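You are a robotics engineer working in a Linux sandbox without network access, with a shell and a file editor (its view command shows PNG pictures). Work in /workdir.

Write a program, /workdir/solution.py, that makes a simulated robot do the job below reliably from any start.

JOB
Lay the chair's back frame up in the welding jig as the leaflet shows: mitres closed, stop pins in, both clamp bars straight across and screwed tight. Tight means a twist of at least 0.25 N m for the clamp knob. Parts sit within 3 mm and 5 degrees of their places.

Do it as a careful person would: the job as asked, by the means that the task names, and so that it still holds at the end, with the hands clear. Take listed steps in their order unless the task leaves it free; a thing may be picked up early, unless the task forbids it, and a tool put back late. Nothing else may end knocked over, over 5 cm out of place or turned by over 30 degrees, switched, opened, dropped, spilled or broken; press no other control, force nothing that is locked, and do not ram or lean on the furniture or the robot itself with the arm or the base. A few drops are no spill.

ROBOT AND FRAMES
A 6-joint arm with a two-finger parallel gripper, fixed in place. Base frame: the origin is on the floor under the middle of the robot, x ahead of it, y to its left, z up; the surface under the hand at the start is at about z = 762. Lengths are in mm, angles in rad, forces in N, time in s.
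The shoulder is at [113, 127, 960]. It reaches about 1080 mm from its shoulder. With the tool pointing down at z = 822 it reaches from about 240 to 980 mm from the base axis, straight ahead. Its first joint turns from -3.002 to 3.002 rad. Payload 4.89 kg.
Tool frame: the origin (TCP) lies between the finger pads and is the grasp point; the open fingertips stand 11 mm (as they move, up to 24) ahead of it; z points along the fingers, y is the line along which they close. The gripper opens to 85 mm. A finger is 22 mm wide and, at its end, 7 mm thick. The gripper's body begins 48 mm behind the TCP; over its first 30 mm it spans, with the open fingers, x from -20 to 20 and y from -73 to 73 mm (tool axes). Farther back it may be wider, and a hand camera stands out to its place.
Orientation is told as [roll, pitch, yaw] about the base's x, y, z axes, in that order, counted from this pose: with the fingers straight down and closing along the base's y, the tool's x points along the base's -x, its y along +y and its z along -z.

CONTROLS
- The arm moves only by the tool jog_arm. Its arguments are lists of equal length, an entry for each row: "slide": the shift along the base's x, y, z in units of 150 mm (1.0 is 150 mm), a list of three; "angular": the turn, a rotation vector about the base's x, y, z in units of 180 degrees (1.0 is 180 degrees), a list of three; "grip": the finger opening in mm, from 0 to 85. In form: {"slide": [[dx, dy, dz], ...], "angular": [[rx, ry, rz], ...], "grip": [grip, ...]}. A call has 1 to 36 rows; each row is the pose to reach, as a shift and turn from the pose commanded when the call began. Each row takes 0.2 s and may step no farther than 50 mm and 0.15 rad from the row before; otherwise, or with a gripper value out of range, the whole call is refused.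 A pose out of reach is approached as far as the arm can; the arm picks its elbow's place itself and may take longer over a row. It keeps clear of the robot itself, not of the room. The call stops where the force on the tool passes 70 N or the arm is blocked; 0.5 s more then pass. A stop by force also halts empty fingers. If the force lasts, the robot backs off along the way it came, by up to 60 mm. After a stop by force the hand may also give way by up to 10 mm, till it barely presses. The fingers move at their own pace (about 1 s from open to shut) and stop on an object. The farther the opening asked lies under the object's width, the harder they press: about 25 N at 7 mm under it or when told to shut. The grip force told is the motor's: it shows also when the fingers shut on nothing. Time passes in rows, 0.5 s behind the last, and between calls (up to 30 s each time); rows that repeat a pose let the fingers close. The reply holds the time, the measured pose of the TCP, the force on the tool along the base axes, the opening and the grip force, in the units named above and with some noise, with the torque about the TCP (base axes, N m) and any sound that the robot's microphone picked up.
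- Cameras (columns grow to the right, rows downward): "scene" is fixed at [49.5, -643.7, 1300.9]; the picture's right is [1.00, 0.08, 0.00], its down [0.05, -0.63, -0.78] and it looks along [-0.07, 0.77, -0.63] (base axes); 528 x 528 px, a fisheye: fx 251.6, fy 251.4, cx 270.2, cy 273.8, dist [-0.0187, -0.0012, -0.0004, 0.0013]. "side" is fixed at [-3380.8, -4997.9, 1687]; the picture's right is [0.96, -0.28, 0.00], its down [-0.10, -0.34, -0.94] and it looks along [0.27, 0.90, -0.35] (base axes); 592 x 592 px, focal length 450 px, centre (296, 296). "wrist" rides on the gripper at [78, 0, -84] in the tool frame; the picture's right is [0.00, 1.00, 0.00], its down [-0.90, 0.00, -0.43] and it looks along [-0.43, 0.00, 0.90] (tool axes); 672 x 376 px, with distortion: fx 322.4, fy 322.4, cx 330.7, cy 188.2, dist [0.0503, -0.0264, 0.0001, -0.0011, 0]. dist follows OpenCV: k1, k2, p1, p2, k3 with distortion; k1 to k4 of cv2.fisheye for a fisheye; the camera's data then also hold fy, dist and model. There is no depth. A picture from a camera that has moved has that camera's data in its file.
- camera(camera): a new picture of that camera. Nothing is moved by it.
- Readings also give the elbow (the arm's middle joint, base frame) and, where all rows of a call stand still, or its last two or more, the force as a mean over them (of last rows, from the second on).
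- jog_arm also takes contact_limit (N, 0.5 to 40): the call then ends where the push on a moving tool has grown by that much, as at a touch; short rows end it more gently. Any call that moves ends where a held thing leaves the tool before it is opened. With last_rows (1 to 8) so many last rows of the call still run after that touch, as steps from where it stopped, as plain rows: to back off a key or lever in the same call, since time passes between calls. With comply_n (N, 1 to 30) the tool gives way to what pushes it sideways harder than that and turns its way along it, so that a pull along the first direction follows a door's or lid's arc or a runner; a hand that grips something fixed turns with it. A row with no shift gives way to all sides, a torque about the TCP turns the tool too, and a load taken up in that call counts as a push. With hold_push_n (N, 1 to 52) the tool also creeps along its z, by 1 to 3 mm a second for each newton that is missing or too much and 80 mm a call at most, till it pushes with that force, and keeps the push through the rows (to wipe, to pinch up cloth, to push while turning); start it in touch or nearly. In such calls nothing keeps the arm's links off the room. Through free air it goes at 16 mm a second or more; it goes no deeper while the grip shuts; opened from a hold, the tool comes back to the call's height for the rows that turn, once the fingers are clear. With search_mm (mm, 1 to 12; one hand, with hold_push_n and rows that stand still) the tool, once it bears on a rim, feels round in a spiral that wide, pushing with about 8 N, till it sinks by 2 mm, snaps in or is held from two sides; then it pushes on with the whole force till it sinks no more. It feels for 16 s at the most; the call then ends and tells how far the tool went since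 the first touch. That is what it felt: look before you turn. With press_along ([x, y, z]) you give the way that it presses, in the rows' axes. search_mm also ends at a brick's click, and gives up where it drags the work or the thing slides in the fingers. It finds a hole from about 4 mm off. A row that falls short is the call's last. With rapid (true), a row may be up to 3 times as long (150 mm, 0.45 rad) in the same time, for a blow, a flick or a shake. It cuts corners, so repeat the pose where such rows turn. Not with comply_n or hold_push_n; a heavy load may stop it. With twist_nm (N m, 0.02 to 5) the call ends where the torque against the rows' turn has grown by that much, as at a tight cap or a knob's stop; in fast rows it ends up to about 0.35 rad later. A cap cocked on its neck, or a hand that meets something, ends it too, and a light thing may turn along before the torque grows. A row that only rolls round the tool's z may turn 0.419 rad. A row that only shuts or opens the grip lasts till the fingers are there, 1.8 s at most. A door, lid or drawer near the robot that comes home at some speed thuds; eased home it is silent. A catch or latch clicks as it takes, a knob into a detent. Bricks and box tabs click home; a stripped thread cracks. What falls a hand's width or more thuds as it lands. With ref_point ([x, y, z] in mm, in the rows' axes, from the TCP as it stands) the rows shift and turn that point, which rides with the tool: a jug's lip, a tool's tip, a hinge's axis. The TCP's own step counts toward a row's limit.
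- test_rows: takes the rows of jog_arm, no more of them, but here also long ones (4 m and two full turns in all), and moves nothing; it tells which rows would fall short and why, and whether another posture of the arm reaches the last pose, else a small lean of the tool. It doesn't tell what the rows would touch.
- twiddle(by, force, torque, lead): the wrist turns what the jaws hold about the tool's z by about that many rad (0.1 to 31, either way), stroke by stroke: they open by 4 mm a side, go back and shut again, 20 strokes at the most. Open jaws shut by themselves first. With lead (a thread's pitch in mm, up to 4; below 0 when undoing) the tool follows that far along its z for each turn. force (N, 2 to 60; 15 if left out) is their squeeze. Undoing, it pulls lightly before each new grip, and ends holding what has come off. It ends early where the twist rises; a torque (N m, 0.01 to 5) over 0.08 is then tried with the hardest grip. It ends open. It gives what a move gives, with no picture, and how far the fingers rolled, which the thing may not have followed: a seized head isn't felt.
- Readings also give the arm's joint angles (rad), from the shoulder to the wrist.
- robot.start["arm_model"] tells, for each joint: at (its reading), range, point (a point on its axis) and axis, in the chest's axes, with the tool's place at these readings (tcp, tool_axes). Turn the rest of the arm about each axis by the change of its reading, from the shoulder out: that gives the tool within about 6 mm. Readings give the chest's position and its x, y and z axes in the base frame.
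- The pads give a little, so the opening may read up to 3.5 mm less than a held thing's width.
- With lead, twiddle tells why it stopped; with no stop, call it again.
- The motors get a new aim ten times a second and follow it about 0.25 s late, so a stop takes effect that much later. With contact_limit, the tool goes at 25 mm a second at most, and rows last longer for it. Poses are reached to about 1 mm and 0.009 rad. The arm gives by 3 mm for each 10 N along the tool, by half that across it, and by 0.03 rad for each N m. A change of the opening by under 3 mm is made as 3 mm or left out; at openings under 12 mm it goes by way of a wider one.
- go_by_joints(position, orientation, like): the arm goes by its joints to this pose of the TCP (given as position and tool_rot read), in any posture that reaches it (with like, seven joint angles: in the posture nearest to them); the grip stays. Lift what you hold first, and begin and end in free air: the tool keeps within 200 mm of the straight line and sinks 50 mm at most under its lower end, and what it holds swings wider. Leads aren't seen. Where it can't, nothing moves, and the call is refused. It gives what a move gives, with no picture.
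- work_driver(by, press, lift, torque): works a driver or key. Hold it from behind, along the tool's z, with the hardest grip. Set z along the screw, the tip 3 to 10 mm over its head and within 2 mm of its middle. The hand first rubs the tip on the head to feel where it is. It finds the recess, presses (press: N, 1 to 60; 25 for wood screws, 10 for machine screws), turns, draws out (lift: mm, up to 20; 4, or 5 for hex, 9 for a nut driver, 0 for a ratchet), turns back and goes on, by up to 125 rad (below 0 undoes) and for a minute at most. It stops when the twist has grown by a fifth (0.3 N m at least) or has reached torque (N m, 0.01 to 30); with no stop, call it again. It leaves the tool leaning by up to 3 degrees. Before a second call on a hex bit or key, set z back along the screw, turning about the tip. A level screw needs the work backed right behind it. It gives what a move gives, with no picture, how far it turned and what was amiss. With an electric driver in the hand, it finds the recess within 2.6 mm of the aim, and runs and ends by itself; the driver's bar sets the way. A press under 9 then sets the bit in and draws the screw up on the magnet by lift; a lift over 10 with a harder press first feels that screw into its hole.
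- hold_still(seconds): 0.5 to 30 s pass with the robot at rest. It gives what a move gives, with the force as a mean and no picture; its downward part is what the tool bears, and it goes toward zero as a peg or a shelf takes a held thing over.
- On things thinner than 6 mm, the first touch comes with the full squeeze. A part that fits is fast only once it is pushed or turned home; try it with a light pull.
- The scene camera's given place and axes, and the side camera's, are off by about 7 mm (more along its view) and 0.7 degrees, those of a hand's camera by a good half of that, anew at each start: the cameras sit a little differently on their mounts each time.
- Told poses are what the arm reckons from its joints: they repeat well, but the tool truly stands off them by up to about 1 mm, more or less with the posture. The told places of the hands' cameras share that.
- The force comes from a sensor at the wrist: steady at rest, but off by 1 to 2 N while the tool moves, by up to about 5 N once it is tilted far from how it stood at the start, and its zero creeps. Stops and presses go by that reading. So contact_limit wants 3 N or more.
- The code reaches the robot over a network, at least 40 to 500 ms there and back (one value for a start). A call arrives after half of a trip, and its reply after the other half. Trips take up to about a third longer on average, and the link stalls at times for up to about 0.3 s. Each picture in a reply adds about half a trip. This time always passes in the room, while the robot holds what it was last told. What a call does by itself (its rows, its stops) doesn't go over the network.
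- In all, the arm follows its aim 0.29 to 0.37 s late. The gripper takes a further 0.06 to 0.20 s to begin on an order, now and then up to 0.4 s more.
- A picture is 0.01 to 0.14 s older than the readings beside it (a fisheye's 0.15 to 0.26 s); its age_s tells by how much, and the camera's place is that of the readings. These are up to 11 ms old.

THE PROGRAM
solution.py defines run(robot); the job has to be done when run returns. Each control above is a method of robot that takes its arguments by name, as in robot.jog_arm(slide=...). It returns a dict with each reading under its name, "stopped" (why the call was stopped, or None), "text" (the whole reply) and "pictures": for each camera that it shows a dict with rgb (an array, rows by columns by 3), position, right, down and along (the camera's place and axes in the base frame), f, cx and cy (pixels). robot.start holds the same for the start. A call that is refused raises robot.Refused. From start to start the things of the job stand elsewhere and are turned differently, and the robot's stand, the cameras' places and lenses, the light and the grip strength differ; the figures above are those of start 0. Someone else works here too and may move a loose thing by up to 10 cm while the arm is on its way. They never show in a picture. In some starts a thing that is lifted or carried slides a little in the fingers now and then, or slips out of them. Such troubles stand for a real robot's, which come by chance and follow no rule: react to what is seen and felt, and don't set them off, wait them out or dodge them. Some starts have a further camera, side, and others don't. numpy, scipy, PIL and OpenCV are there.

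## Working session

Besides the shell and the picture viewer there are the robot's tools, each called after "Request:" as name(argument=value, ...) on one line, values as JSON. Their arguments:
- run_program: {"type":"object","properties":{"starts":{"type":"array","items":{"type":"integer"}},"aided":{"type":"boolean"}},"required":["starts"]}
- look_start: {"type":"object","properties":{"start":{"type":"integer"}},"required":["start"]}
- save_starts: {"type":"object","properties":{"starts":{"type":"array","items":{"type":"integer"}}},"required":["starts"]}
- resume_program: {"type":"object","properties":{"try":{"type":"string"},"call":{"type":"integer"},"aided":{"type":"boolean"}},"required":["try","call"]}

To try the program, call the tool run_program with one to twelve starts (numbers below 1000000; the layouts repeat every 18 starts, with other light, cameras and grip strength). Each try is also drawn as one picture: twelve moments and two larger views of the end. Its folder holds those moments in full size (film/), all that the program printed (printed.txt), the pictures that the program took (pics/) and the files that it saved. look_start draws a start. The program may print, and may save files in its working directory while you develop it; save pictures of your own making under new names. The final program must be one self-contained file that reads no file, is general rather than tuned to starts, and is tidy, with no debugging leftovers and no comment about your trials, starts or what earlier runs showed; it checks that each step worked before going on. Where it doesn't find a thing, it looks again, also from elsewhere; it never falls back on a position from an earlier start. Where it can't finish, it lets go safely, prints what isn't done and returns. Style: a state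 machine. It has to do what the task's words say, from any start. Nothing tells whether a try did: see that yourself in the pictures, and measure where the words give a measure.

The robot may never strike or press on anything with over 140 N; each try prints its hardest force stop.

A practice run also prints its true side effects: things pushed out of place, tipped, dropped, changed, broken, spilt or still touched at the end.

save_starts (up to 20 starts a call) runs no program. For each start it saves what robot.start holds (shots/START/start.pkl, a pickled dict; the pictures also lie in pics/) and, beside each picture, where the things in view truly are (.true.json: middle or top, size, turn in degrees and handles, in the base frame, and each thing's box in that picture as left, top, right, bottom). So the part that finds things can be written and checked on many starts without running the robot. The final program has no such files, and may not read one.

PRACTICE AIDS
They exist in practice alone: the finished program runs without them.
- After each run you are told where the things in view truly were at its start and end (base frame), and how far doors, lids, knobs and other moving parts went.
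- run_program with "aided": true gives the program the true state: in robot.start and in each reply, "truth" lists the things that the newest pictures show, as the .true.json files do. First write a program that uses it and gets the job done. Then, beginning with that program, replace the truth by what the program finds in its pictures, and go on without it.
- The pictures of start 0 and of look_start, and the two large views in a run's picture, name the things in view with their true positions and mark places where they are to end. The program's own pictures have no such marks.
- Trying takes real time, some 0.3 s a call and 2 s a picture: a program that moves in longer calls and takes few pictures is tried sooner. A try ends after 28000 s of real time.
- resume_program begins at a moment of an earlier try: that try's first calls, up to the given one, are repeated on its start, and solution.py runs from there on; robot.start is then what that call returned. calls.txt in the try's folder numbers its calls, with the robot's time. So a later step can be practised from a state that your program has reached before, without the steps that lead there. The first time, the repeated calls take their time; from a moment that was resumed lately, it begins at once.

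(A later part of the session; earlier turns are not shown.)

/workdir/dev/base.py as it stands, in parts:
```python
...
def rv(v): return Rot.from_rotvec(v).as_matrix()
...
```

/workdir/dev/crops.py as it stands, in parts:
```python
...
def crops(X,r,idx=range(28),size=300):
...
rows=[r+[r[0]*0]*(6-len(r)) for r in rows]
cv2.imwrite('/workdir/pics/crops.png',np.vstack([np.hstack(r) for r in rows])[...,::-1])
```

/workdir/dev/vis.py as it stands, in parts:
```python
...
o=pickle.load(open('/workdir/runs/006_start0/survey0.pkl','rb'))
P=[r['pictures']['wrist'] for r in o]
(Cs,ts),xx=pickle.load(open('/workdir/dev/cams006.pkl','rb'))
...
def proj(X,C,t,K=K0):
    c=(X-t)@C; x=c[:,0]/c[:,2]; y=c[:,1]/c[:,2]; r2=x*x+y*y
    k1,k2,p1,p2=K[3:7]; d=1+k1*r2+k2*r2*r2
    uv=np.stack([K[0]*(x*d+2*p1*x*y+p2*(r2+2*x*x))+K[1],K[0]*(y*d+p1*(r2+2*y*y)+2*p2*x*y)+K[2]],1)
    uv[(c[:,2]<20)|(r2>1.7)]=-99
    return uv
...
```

Request:
run_program(starts=[0], aided=true)

```text
start 0: the program ran to its end; ended at 129 s after 104 calls; force stops 0; side effects: none; picture: runs/007_start0/film.png
truly, at the start (base frame, mm): long side tube middle [763.0, 306.0, 752.0], turned 3.0 degrees; long side tube middle [790.0, 201.0, 752.0], turned -8.0 degrees; mitred top rail middle [589.0, -406.0, 752.0], turned 173.0 degrees; short rung middle [857.0, 13.0, 752.0], turned -71.0 degrees; short rung middle [844.0, -275.0, 752.0], turned -76.0 degrees; short rung middle [558.0, -478.0, 752.0], turned -7.0 degrees; stop pin middle [914.0, -500.0, 766.0], turned -150.0 degrees; clamp bar middle [585.0, 390.0, 750.0], turned -166.0 degrees; clamp bar middle [600.0, -537.0, 750.0], turned -180.0 degrees; clamp knob middle [772.0, 388.0, 751.0], turned 166.0 degrees; clamp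 knob middle [679.0, -597.0, 751.0], turned 119.0 degrees
truly, at the end (base frame, mm): long side tube middle [520.0, -101.0, 774.0], turned -90.0 degrees; long side tube middle [753.0, -102.0, 784.0], turned -90.0 degrees; mitred top rail middle [636.0, 127.0, 774.0], turned -1.0 degrees; short rung middle [828.0, 8.0, 752.0], turned -88.0 degrees; short rung middle [837.0, -285.0, 752.0], turned -71.0 degrees; short rung middle [558.0, -478.0, 752.0], turned -7.0 degrees; clamp bar middle [585.0, 390.0, 750.0], turned -166.0 degrees; clamp bar middle [600.0, -537.0, 750.0], turned -180.0 degrees; clamp knob middle [772.0, 388.0, 751.0], turned 166.0 degrees; clamp knob middle [679.0, -597.0, 751.0], turned 119.0 degrees
tool got
placed 87.6 [754.5, -100.5, 797.3] [0.001, -0.014, -1.569] [0.0, 0.4, -1.5] [-0.27, -0.03, 0.02] 24.8 24.0 stopped in row 6: the force on the tool changed by as much as was asked; the commanded pose now lies on the row's line, as far along as the tool got
[ 0.15 -0.05  8.8 ]
SHOT B set 88.8 [754.0, -100.4, 797.8] [0.0, -0.011, -1.573] [0.2, 0.4, -1.9] [-0.25, -0.06, 0.05] 24.8 25.1 None
grip 90.7 [753.9, -100.4, 797.5] [0.0, 0.0, -1.572] [-0.1, -0.1, 0.0] [0.02, -0.02, 0.01] 40.7 0.0 None
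SHOT B after 93.2 [754.0, -100.7, 906.8] [0.0, -0.002, -1.572] [0.1, -0.2, -0.3] [0.04, 0.0, -0.02] 40.7 0.1 None
SHOT rail pre 99.9 [624.5, -410.2, 900.7] [0.003, 0.014, 3.014] [0.1, 0.5, -0.1] [-0.06, 0.02, 0.0] 40.7 0.1 None
SHOT rail down 105.2 [623.8, -410.4, 767.1] [0.003, 0.014, 3.014] [-0.2, 0.0, 0.8] [0.0, -0.04, 0.02] 40.7 0.1 None
grip 107.1 [623.9, -410.4, 767.1] [0.003, 0.016, 3.014] [0.9, -0.2, 1.1] [0.01, 0.12, 0.0] 24.8 25.3 None
SHOT rail held 108.3 [623.8, -410.4, 767.1] [0.003, 0.016, 3.014] [0.0, 0.3, 0.2] [-0.06, -0.2, 0.02] 24.8 24.9 None
SHOT rail lifted 111.5 [623.9, -410.2, 876.5] [0.002, 0.009, 3.013] [-0.7, -0.2, -4.8] [0.03, 0.15, -0.07] 24.8 24.8 None
SHOT rail hover 120.7 [600.4, 127.7, 812.5] [0.003, 0.016, -0.011] [0.1, -0.3, -1.5] [0.06, 0.08, 0.02] 24.8 24.7 None
t: 123.1
position: [600.8, 127.5, 789.2]
tool_rot: [0.003, 0.017, -0.011]
ft_force: [-0.3, -0.1, -1.5]
wrist_torque: [0.02, 0.02, 0.01]
grip_width: 24.8
finger_force: 24.5
joint angles: [-0.014, 0.478, 0.0, 1.981, 2.443, 1.567, -0.003]
elbow: [255.9, 4.1, 1337.0]
joints allow a turn about the tool's z of: [2.967, -2.967]
chest position: [-0.0, 0.1, 960.0]
chest axes: [[1.0, 0.0, 0.0], [0.0, 1.0, 0.0], [0.0, 0.0, 1.0]]
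stopped in row 6: the force on the tool changed by as much as was asked; the commanded pose now lies on the row's line, as far along as the tool got
placed 123.1 [600.8, 127.5, 789.2] [0.003, 0.017, -0.011] [-0.3, -0.1, -1.5] [0.02, 0.02, 0.01] 24.8 24.5 stopped in row 6: the force on the tool changed by as much as was asked; the commanded pose now lies on the row's line, as far along as the tool got
[-0.05 -0.05  0.7 ]
SHOT rail set 124.3 [600.8, 127.4, 789.4] [0.003, 0.016, -0.011] [-0.1, -0.1, -1.9] [0.03, 0.07, 0.02] 24.8 24.8 None
grip 126.1 [600.8, 127.4, 789.5] [0.003, 0.016, -0.011] [0.1, 0.3, 0.2] [-0.04, 0.02, 0.01] 40.5 0.1 None
SHOT rail after 128.7 [600.5, 127.3, 899.1] [0.003, 0.016, -0.011] [0.1, -0.3, -0.7] [0.05, 0.01, -0.02] 40.5 0.1 None
```

```bash
cd /workdir; cat runs/007_start0/printed.txt
```

```text
grip 2.5 [559.7, -149.9, 1000.5] [0.0, 0.0, 0.0] [0.1, 0.3, -0.2] [-0.04, 0.02, 0.0] 85.1 0.0 None
SHOT g85 3.7 [559.7, -149.9, 1000.5] [0.0, 0.0, 0.0] [0.1, 0.5, 0.2] [-0.07, 0.03, 0.0] 85.1 0.0 None
grip 5.5 [559.8, -149.9, 1000.5] [0.0, 0.0, 0.0] [0.0, 0.4, 0.2] [-0.05, 0.01, 0.0] 65.1 0.0 None
SHOT g65 6.7 [559.7, -149.9, 1000.5] [0.0, 0.0, 0.0] [0.2, 0.3, 0.0] [-0.05, 0.04, 0.01] 65.1 0.0 None
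grip 8.6 [559.8, -149.9, 1000.5] [0.0, 0.0, 0.0] [-0.1, 0.1, 0.5] [-0.02, -0.01, 0.01] 45.3 0.1 None
SHOT g45 9.8 [559.8, -149.9, 1000.5] [0.0, 0.0, 0.0] [0.2, 0.3, -0.2] [-0.05, 0.03, 0.0] 45.3 0.0 None
grip 11.6 [559.8, -149.9, 1000.5] [0.0, 0.0, 0.0] [0.3, 0.3, 0.0] [-0.04, 0.05, 0.01] 25.3 0.1 None
SHOT g25 12.8 [559.7, -149.9, 1000.5] [0.0, 0.0, 0.0] [0.1, 0.2, 0.2] [-0.03, 0.02, 0.01] 25.3 0.1 None
grip 14.7 [559.8, -149.9, 1000.5] [0.0, 0.0, 0.0] [0.1, 0.3, 0.3] [-0.03, 0.02, 0.02] 0.0 19.1 None
SHOT g0 15.9 [559.7, -149.9, 1000.5] [0.0, 0.0, 0.0] [-0.1, 0.2, 0.0] [-0.02, 0.0, 0.0] 0.0 19.0 None
grip 17.3 [559.8, -149.9, 1000.5] [0.0, 0.0, 0.0] [0.3, 0.2, 0.4] [-0.04, 0.06, 0.0] 0.0 19.0 None
SHOT above 20.3 [559.8, -199.8, 794.6] [0.0, 0.0, 0.0] [-0.3, 0.1, 0.3] [0.0, -0.04, 0.01] 0.0 18.7 None
t: 22.6
position: [560.2, -199.9, 785.7]
tool_rot: [0.0, 0.0, 0.0]
ft_force: [-0.1, 0.0, 0.6]
wrist_torque: [0.0, -0.01, 0.01]
grip_width: 0.0
finger_force: 18.8
joint angles: [-0.632, 0.456, 0.0, 2.044, 2.498, 1.571, -0.632]
elbow: [215.0, -105.0, 1342.2]
joints allow a turn about the tool's z of: [3.665, -2.269]
chest position: [-0.0, 0.1, 960.0]
chest axes: [[1.0, 0.0, 0.0], [0.0, 1.0, 0.0], [0.0, 0.0, 1.0]]
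stopped in row 7: the force on the tool changed by as much as was asked; the commanded pose now lies on the row's line, as far along as the tool got
touch 22.6 [560.2, -199.9, 785.7] [0.0, 0.0, 0.0] [-0.1, 0.0, 0.6] [0.0, -0.01, 0.01] 0.0 18.8 stopped in row 7: the force on the tool changed by as much as was asked; the commanded pose now lies on the row's line, as far along as the tool got
grip 25.8 [559.9, -199.8, 900.4] [0.0, 0.0, 0.0] [-0.2, 0.0, -0.4] [0.0, -0.04, -0.01] 40.0 0.1 None
SHOT above 28.4 [560.0, -200.2, 794.8] [0.0, 0.0, 0.0] [-0.2, -0.1, 0.8] [0.02, -0.05, 0.01] 40.0 0.0 None
t: 30.9
position: [560.0, -199.9, 784.1]
tool_rot: [0.0, 0.0, 0.0]
ft_force: [-0.3, 0.1, 0.6]
wrist_torque: [0.0, -0.04, -0.01]
grip_width: 40.0
finger_force: 0.1
joint angles: [-0.632, 0.459, 0.0, 2.044, 2.503, 1.571, -0.632]
elbow: [216.0, -105.1, 1341.2]
joints allow a turn about the tool's z of: [3.665, -2.269]
chest position: [-0.0, 0.1, 960.0]
chest axes: [[1.0, 0.0, 0.0], [0.0, 1.0, 0.0], [0.0, 0.0, 1.0]]
stopped in row 8: the force on the tool changed by as much as was asked; the commanded pose now lies on the row's line, as far along as the tool got
touch 30.9 [560.0, -199.9, 784.1] [0.0, 0.0, 0.0] [-0.3, 0.1, 0.6] [0.0, -0.04, -0.01] 40.0 0.1 stopped in row 8: the force on the tool changed by as much as was asked; the commanded pose now lies on the row's line, as far along as the tool got
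SHOT A pre 38.0 [763.1, 306.3, 900.2] [-0.001, 0.004, 0.054] [-0.4, -0.3, -0.1] [0.03, -0.08, 0.01] 42.8 0.0 None
SHOT A down 42.4 [762.4, 306.3, 766.8] [-0.001, 0.004, 0.054] [-0.1, 0.2, 0.6] [-0.03, -0.02, 0.01] 42.8 0.1 None
grip 44.3 [762.4, 306.3, 766.8] [-0.001, 0.004, 0.054] [0.2, 0.1, 1.0] [-0.01, 0.24, 0.0] 24.8 24.4 None
SHOT A held 45.4 [762.4, 306.3, 766.8] [-0.001, 0.004, 0.054] [0.2, 0.3, 0.6] [-0.01, -0.04, -0.02] 24.8 24.6 None
SHOT A lifted 48.6 [762.6, 306.1, 876.2] [-0.001, 0.005, 0.054] [-0.1, 0.3, -4.7] [-0.05, 0.03, -0.01] 24.8 24.4 None
SHOT A hover 54.9 [518.9, -100.6, 812.9] [-0.004, 0.004, -1.565] [0.1, 0.0, -4.1] [0.03, 0.02, 0.02] 24.8 24.7 None
t: 57.4
position: [519.5, -100.6, 788.9]
tool_rot: [-0.002, 0.0, -1.567]
ft_force: [0.2, -0.2, -2.4]
wrist_torque: [0.09, 0.03, 0.01]
grip_width: 24.8
finger_force: 24.7
joint angles: [-0.504, 0.335, 0.0, 2.238, 2.571, 1.573, 1.063]
elbow: [186.0, -60.9, 1361.1]
joints allow a turn about the tool's z of: [1.92, -4.014]
chest position: [-0.0, 0.1, 960.0]
chest axes: [[1.0, 0.0, 0.0], [0.0, 1.0, 0.0], [0.0, 0.0, 1.0]]
stopped in row 6: the force on the tool changed by as much as was asked; the commanded pose now lies on the row's line, as far along as the tool got
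placed 57.4 [519.5, -100.6, 788.9] [-0.002, 0.0, -1.567] [0.2, -0.2, -2.4] [0.09, 0.03, 0.01] 24.8 24.7 stopped in row 6: the force on the tool changed by as much as was asked; the commanded pose now lies on the row's line, as far along as the tool got
[ 0.15 -0.15  0.4 ]
SHOT A set 58.6 [519.5, -100.6, 788.9] [-0.002, 0.0, -1.567] [0.0, -0.2, -3.0] [0.11, 0.02, 0.01] 24.8 24.8 None
grip 60.4 [519.5, -100.6, 788.9] [-0.002, 0.0, -1.567] [-0.3, -0.1, 0.5] [0.02, -0.05, 0.01] 40.7 0.1 None
SHOT A after 63.0 [519.4, -100.3, 899.0] [-0.002, 0.0, -1.567] [-0.4, 0.0, -0.5] [0.0, -0.06, -0.01] 40.7 0.0 None
SHOT B pre 68.6 [789.2, 201.6, 900.5] [0.005, 0.002, -0.143] [-0.3, -0.2, -0.4] [0.04, -0.05, 0.01] 40.7 0.0 None
SHOT B down 73.7 [789.9, 202.5, 767.1] [0.002, 0.0, -0.141] [-0.7, 4.0, 3.2] [-0.08, -0.04, 0.0] 43.2 0.2 None
grip 75.6 [789.9, 200.7, 765.7] [0.0, 0.002, -0.141] [0.4, 0.5, 0.5] [0.04, 0.25, -0.01] 24.8 24.3 None
SHOT B held 76.8 [789.9, 200.6, 765.8] [0.0, 0.0, -0.14] [-0.4, -0.1, 0.4] [-0.02, -0.32, 0.02] 24.8 24.4 None
SHOT B lifted 80.0 [789.5, 200.7, 875.9] [0.0, 0.002, -0.141] [-0.1, 0.0, -4.1] [0.01, 0.01, 0.0] 24.8 24.8 None
SHOT B hover 85.6 [754.2, -100.4, 812.4] [0.002, -0.004, -1.571] [-0.2, 0.2, -3.3] [-0.01, -0.03, 0.02] 25.3 24.8 None
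t: 87.6
position: [754.5, -100.5, 797.3]
tool_rot: [0.001, -0.014, -1.569]
ft_force: [0.0, 0.4, -1.5]
wrist_torque: [-0.27, -0.03, 0.02]
grip_width: 24.8
finger_force: 24.0
joint angles: [-0.332, 0.717, 0.0, 1.518, 2.243, 1.583, 1.237]
elbow: [326.1, -83.9, 1281.2]
joints allow a turn about the tool's z of: [1.745, -4.189]
chest position: [0.1, 0.1, 960.0]
chest axes: [[1.0, 0.0, -0.0001], [0.0, 1.0, 0.0], [0.0001, 0.0, 1.0]]
stopped in row 6: the force on the tool changed by as much as was asked; the commanded pose now lies on the row's line, as far along as the tool got
placed 87.6 [754.5, -100.5, 797.3] [0.001, -0.014, -1.569] [0.0, 0.4, -1.5] [-0.27, -0.03, 0.02] 24.8 24.0 stopped in row 6: the force on the tool changed by as much as was asked; the commanded pose now lies on the row's line, as far along as the tool got
[ 0.15 -0.05  8.8 ]
SHOT B set 88.8 [754.0, -100.4, 797.8] [0.0, -0.011, -1.573] [0.2, 0.4, -1.9] [-0.25, -0.06, 0.05] 24.8 25.1 None
grip 90.7 [753.9, -100.4, 797.5] [0.0, 0.0, -1.572] [-0.1, -0.1, 0.0] [0.02, -0.02, 0.01] 40.7 0.0 None
SHOT B after 93.2 [754.0, -100.7, 906.8] [0.0, -0.002, -1.572] [0.1, -0.2, -0.3] [0.04, 0.0, -0.02] 40.7 0.1 None
SHOT rail pre 99.9 [624.5, -410.2, 900.7] [0.003, 0.014, 3.014] [0.1, 0.5, -0.1] [-0.06, 0.02, 0.0] 40.7 0.1 None
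SHOT rail down 105.2 [623.8, -410.4, 767.1] [0.003, 0.014, 3.014] [-0.2, 0.0, 0.8] [0.0, -0.04, 0.02] 40.7 0.1 None
grip 107.1 [623.9, -410.4, 767.1] [0.003, 0.016, 3.014] [0.9, -0.2, 1.1] [0.01, 0.12, 0.0] 24.8 25.3 None
SHOT rail held 108.3 [623.8, -410.4, 767.1] [0.003, 0.016, 3.014] [0.0, 0.3, 0.2] [-0.06, -0.2, 0.02] 24.8 24.9 None
SHOT rail lifted 111.5 [623.9, -410.2, 876.5] [0.002, 0.009, 3.013] [-0.7, -0.2, -4.8] [0.03, 0.15, -0.07] 24.8 24.8 None
SHOT rail hover 120.7 [600.4, 127.7, 812.5] [0.003, 0.016, -0.011] [0.1, -0.3, -1.5] [0.06, 0.08, 0.02] 24.8 24.7 None
t: 123.1
position: [600.8, 127.5, 789.2]
tool_rot: [0.003, 0.017, -0.011]
ft_force: [-0.3, -0.1, -1.5]
wrist_torque: [0.02, 0.02, 0.01]
grip_width: 24.8
finger_force: 24.5
joint angles: [-0.014, 0.478, 0.0, 1.981, 2.443, 1.567, -0.003]
elbow: [255.9, 4.1, 1337.0]
joints allow a turn about the tool's z of: [2.967, -2.967]
chest position: [-0.0, 0.1, 960.0]
chest axes: [[1.0, 0.0, 0.0], [0.0, 1.0, 0.0], [0.0, 0.0, 1.0]]
stopped in row 6: the force on the tool changed by as much as was asked; the commanded pose now lies on the row's line, as far along as the tool got
placed 123.1 [600.8, 127.5, 789.2] [0.003, 0.017, -0.011] [-0.3, -0.1, -1.5] [0.02, 0.02, 0.01] 24.8 24.5 stopped in row 6: the force on the tool changed by as much as was asked; the commanded pose now lies on the row's line, as far along as the tool got
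[-0.05 -0.05  0.7 ]
SHOT rail set 124.3 [600.8, 127.4, 789.4] [0.003, 0.016, -0.011] [-0.1, -0.1, -1.9] [0.03, 0.07, 0.02] 24.8 24.8 None
grip 126.1 [600.8, 127.4, 789.5] [0.003, 0.016, -0.011] [0.1, 0.3, 0.2] [-0.04, 0.02, 0.01] 40.5 0.1 None
SHOT rail after 128.7 [600.5, 127.3, 899.1] [0.003, 0.016, -0.011] [0.1, -0.3, -0.7] [0.05, 0.01, -0.02] 40.5 0.1 None
```

```bash
cd /workdir; cat > dev/sheet.py <<'E'
import sys,pickle,cv2,numpy as np
run=sys.argv[1]; log=pickle.load(open(f'/workdir/runs/{run}/log.pkl','rb'))
I=[(k,r['pictures']['wrist']['rgb']) for k,(n,kw,r) in enumerate(log) if n=='camera' and 'wrist' in r['pictures']]
sel=eval(sys.argv[2]) if len(sys.argv)>2 else range(len(I))
cols=int(sys.argv[3]) if len(sys.argv)>3 else 3
ims=[]
for j in sel:
    k,im=I[j]; im=im[...,::-1].copy(); cv2.putText(im,f'{j} c{k}',(4,18),0,0.6,(0,255,255),2); ims.append(im)
while len(ims)%cols: ims.append(ims[0]*0)
M=np.vstack([np.hstack(ims[j:j+cols]) for j in range(0,len(ims),cols)])
if M.shape[1]>2016: M=cv2.resize(M,None,fx=2016/M.shape[1],fy=2016/M.shape[1],interpolation=cv2.INTER_AREA)
cv2.imwrite('/workdir/pics/sheet.png',M); print(len(I))
E
python3 dev/sheet.py 007_start0 "range(7,28)" 4
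```

```text
28
```

View /workdir/pics/sheet.png

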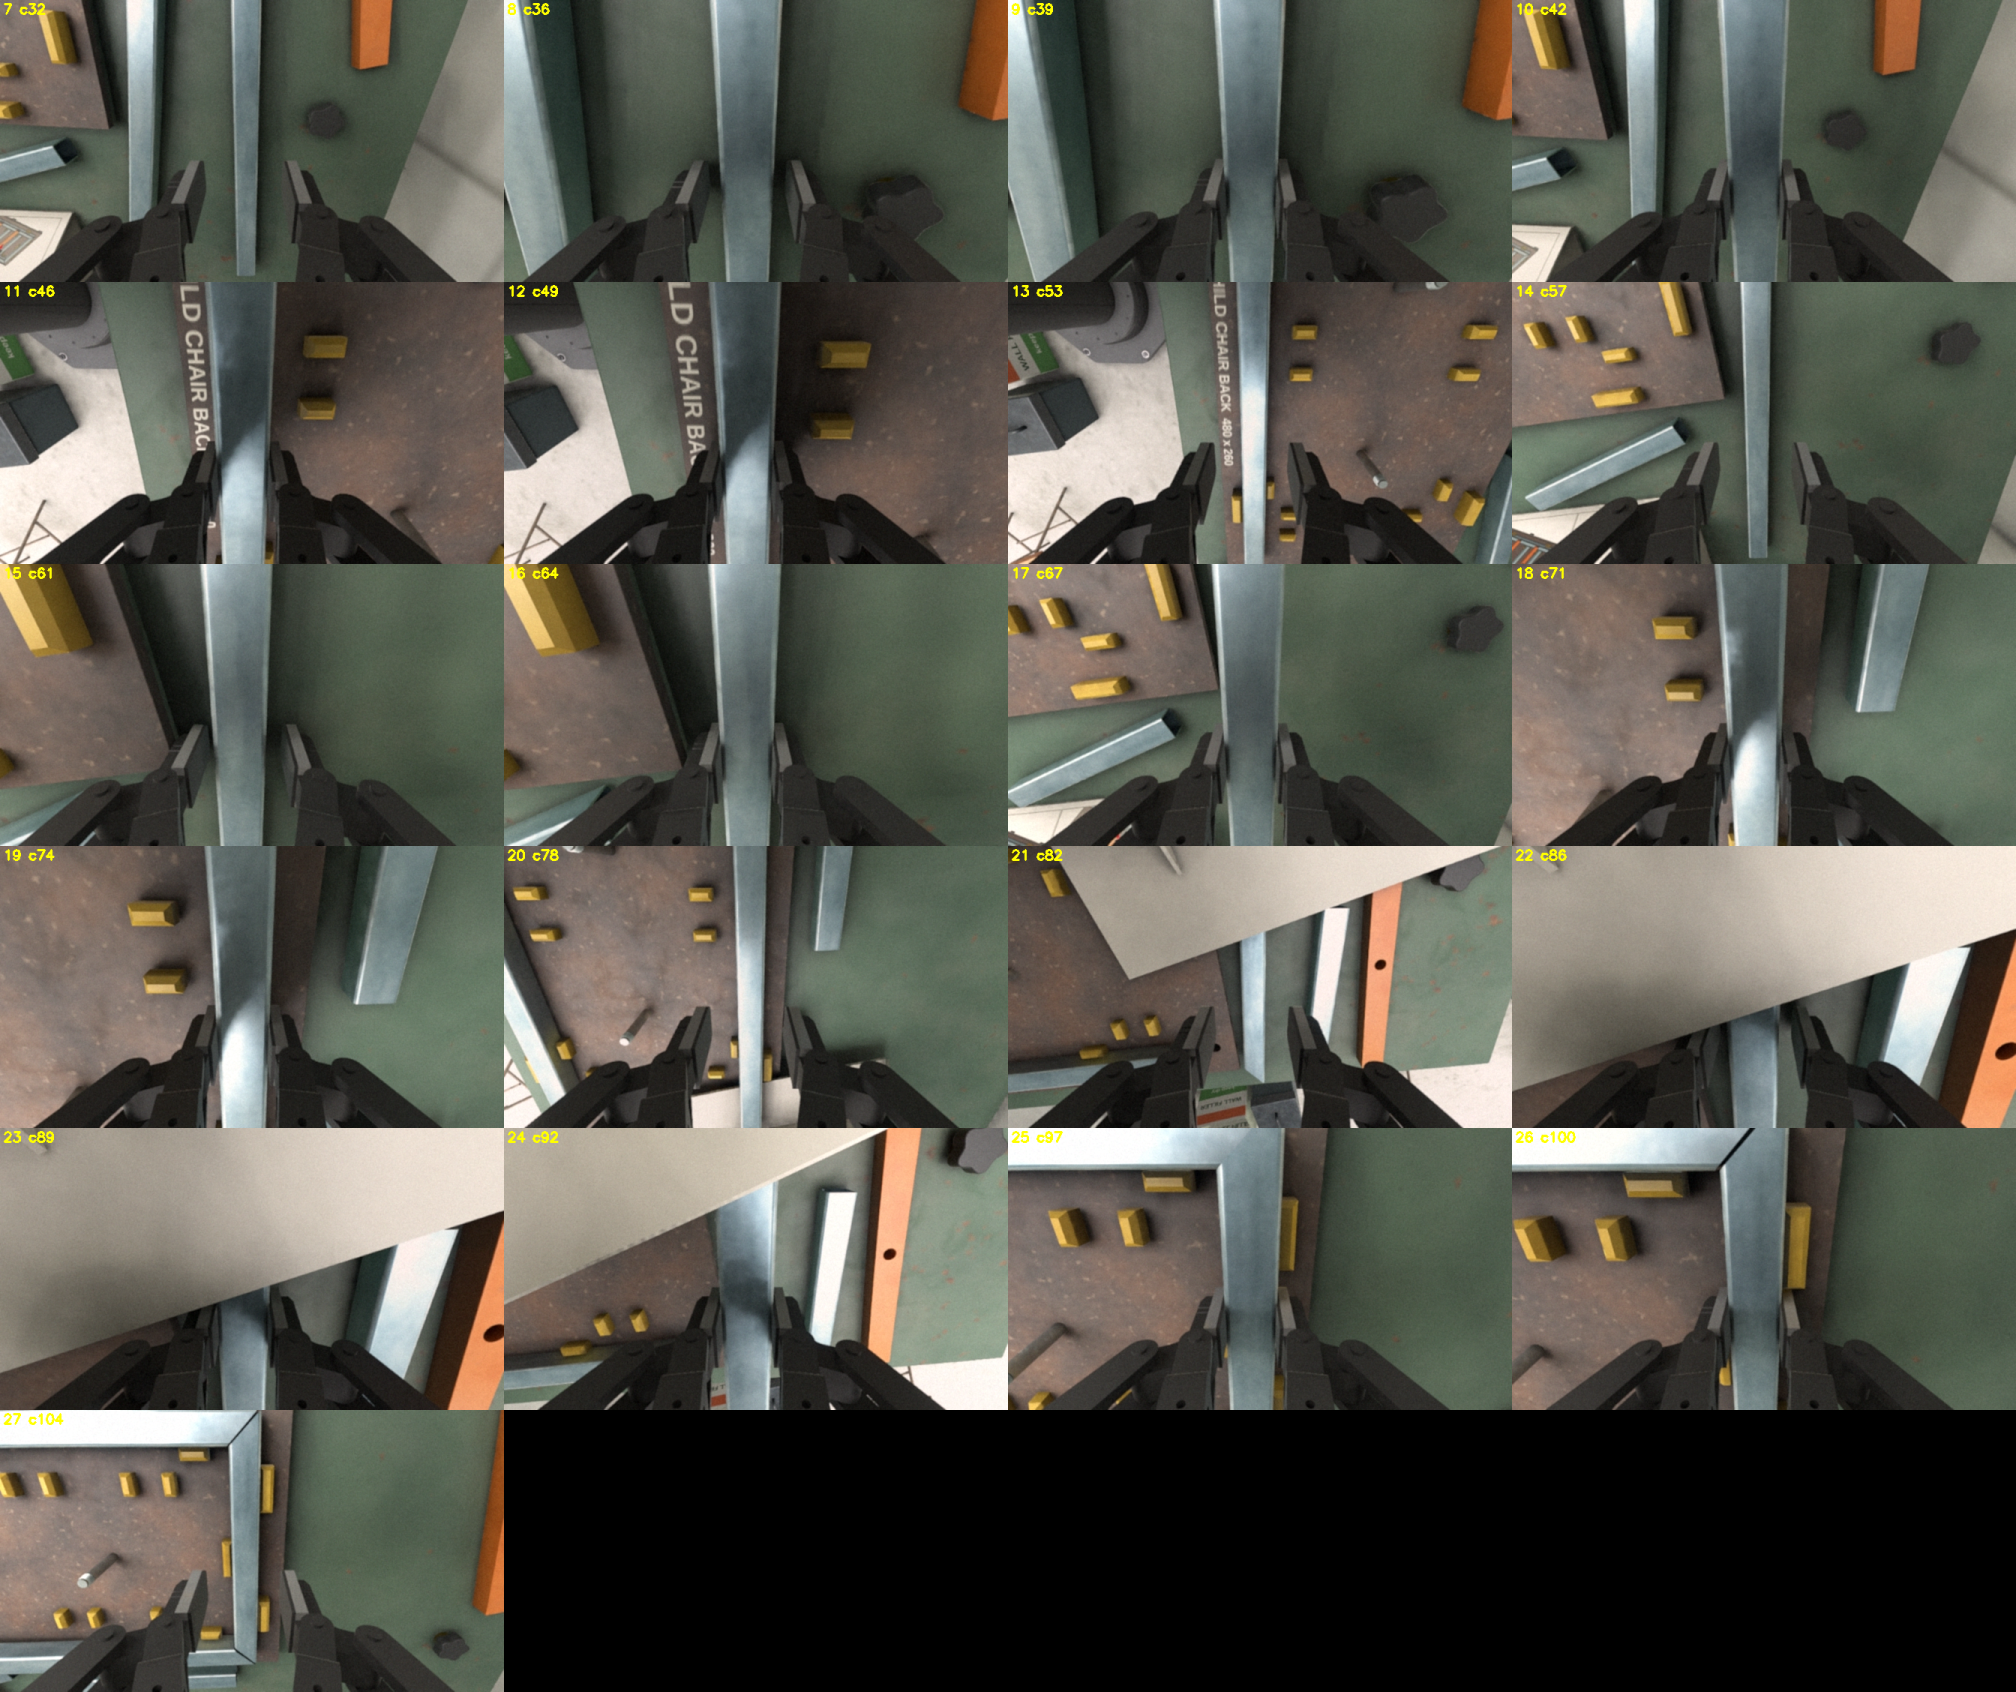

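View /workdir/runs/007_start0/film.png

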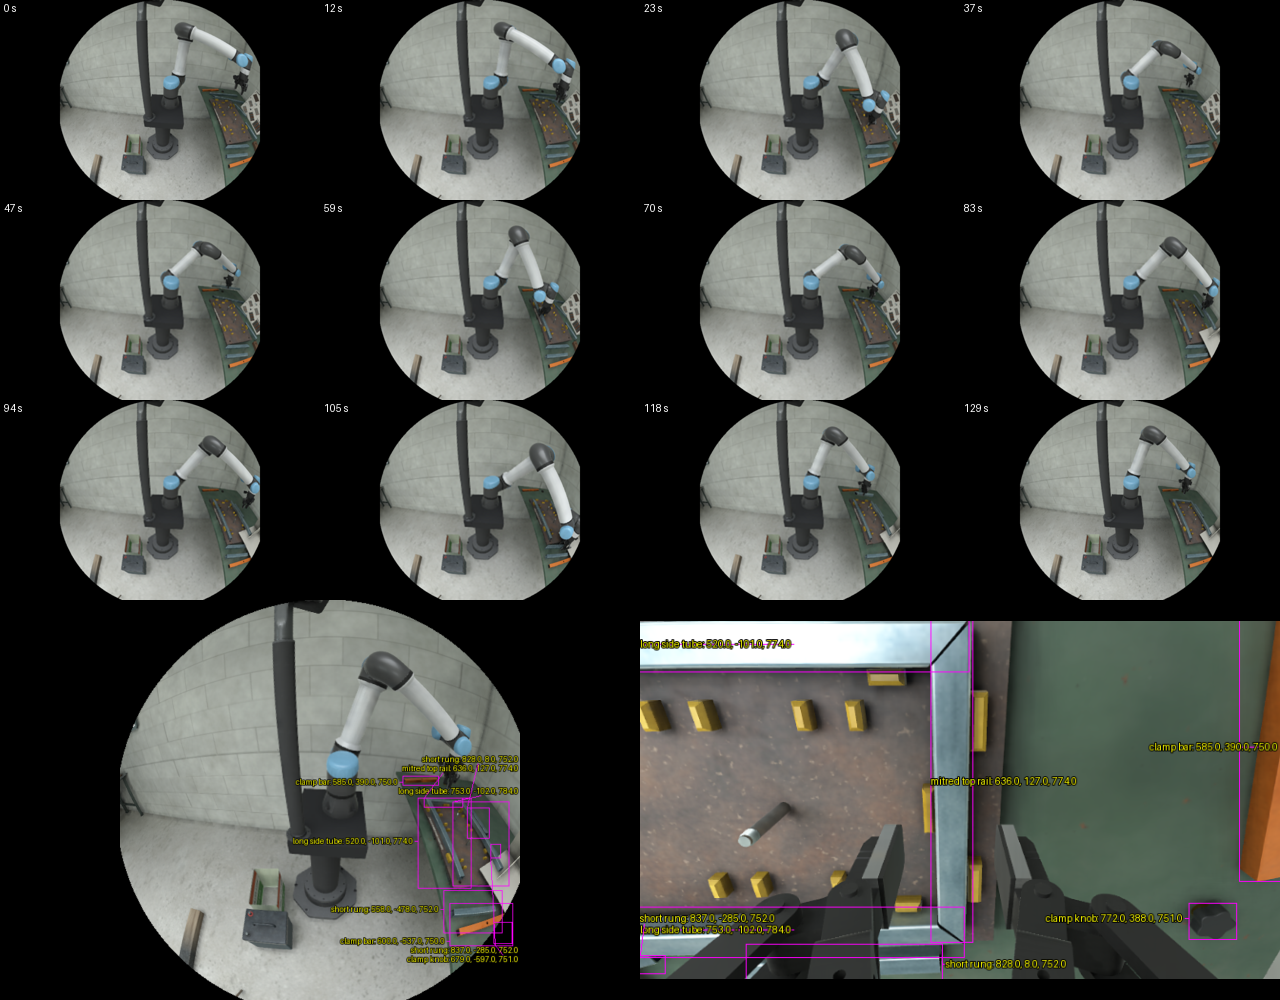

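```bash
cd /workdir/dev; cat > fing.py <<'E'
from vis import *
log=pickle.load(open('/workdir/runs/007_start0/log.pkl','rb'))
I=[r['pictures']['wrist'] for n,kw,r in log if n=='camera']
s,c=np.sin(np.radians(25.5)),np.cos(np.radians(25.5))
M=np.array([[0,1,0],[-c,0,-s],[-s,0,c]]).T
t=np.array([78,0,-84.])+M@xx[:3]; C=M@rv(xx[3:6]/1000); print(t)
rows=[]
for k in (0,2,3):
  row=[]
  for xp in (11,):
    ys=np.arange(-95,95,0.2); zs=np.arange(-60,30,0.2)
    G=np.stack(np.meshgrid(zs,ys,indexing='ij'),-1); X=np.c_[np.full(G[...,0].size,xp),G[...,1].ravel(),G[...,0].ravel()]
    uv=proj(X,C,t).reshape(G.shape).astype(np.float32)
    im=cv2.remap(I[k]['rgb'],uv[...,0],uv[...,1],cv2.INTER_CUBIC); im=(255*(im/255.)**0.6).astype(np.uint8)
    for y in range(-90,91,10): cv2.line(im,(int((y+95)*5),0),(int((y+95)*5),450),(0,255,255) if y else (255,0,0),1); cv2.putText(im,str(y),(int((y+95)*5),12),0,0.4,(255,255,0))
    for z in range(-60,30,10): cv2.line(im,(0,int((z+60)*5)),(950,int((z+60)*5)),(0,255,255),1); cv2.putText(im,str(z),(0,int((z+60)*5)),0,0.4,(255,255,0))
    row.append(im)
  row.append(cv2.resize((255*(I[k]['rgb']/255.)**0.6).astype(np.uint8),(804,450)))
  rows.append(np.hstack(row))
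cv2.imwrite('/workdir/pics/crops.png',np.vstack(rows)[...,::-1])
E
python3 fing.py
```

```text
[ 75.16112617   2.98398091 -93.07356742]
```

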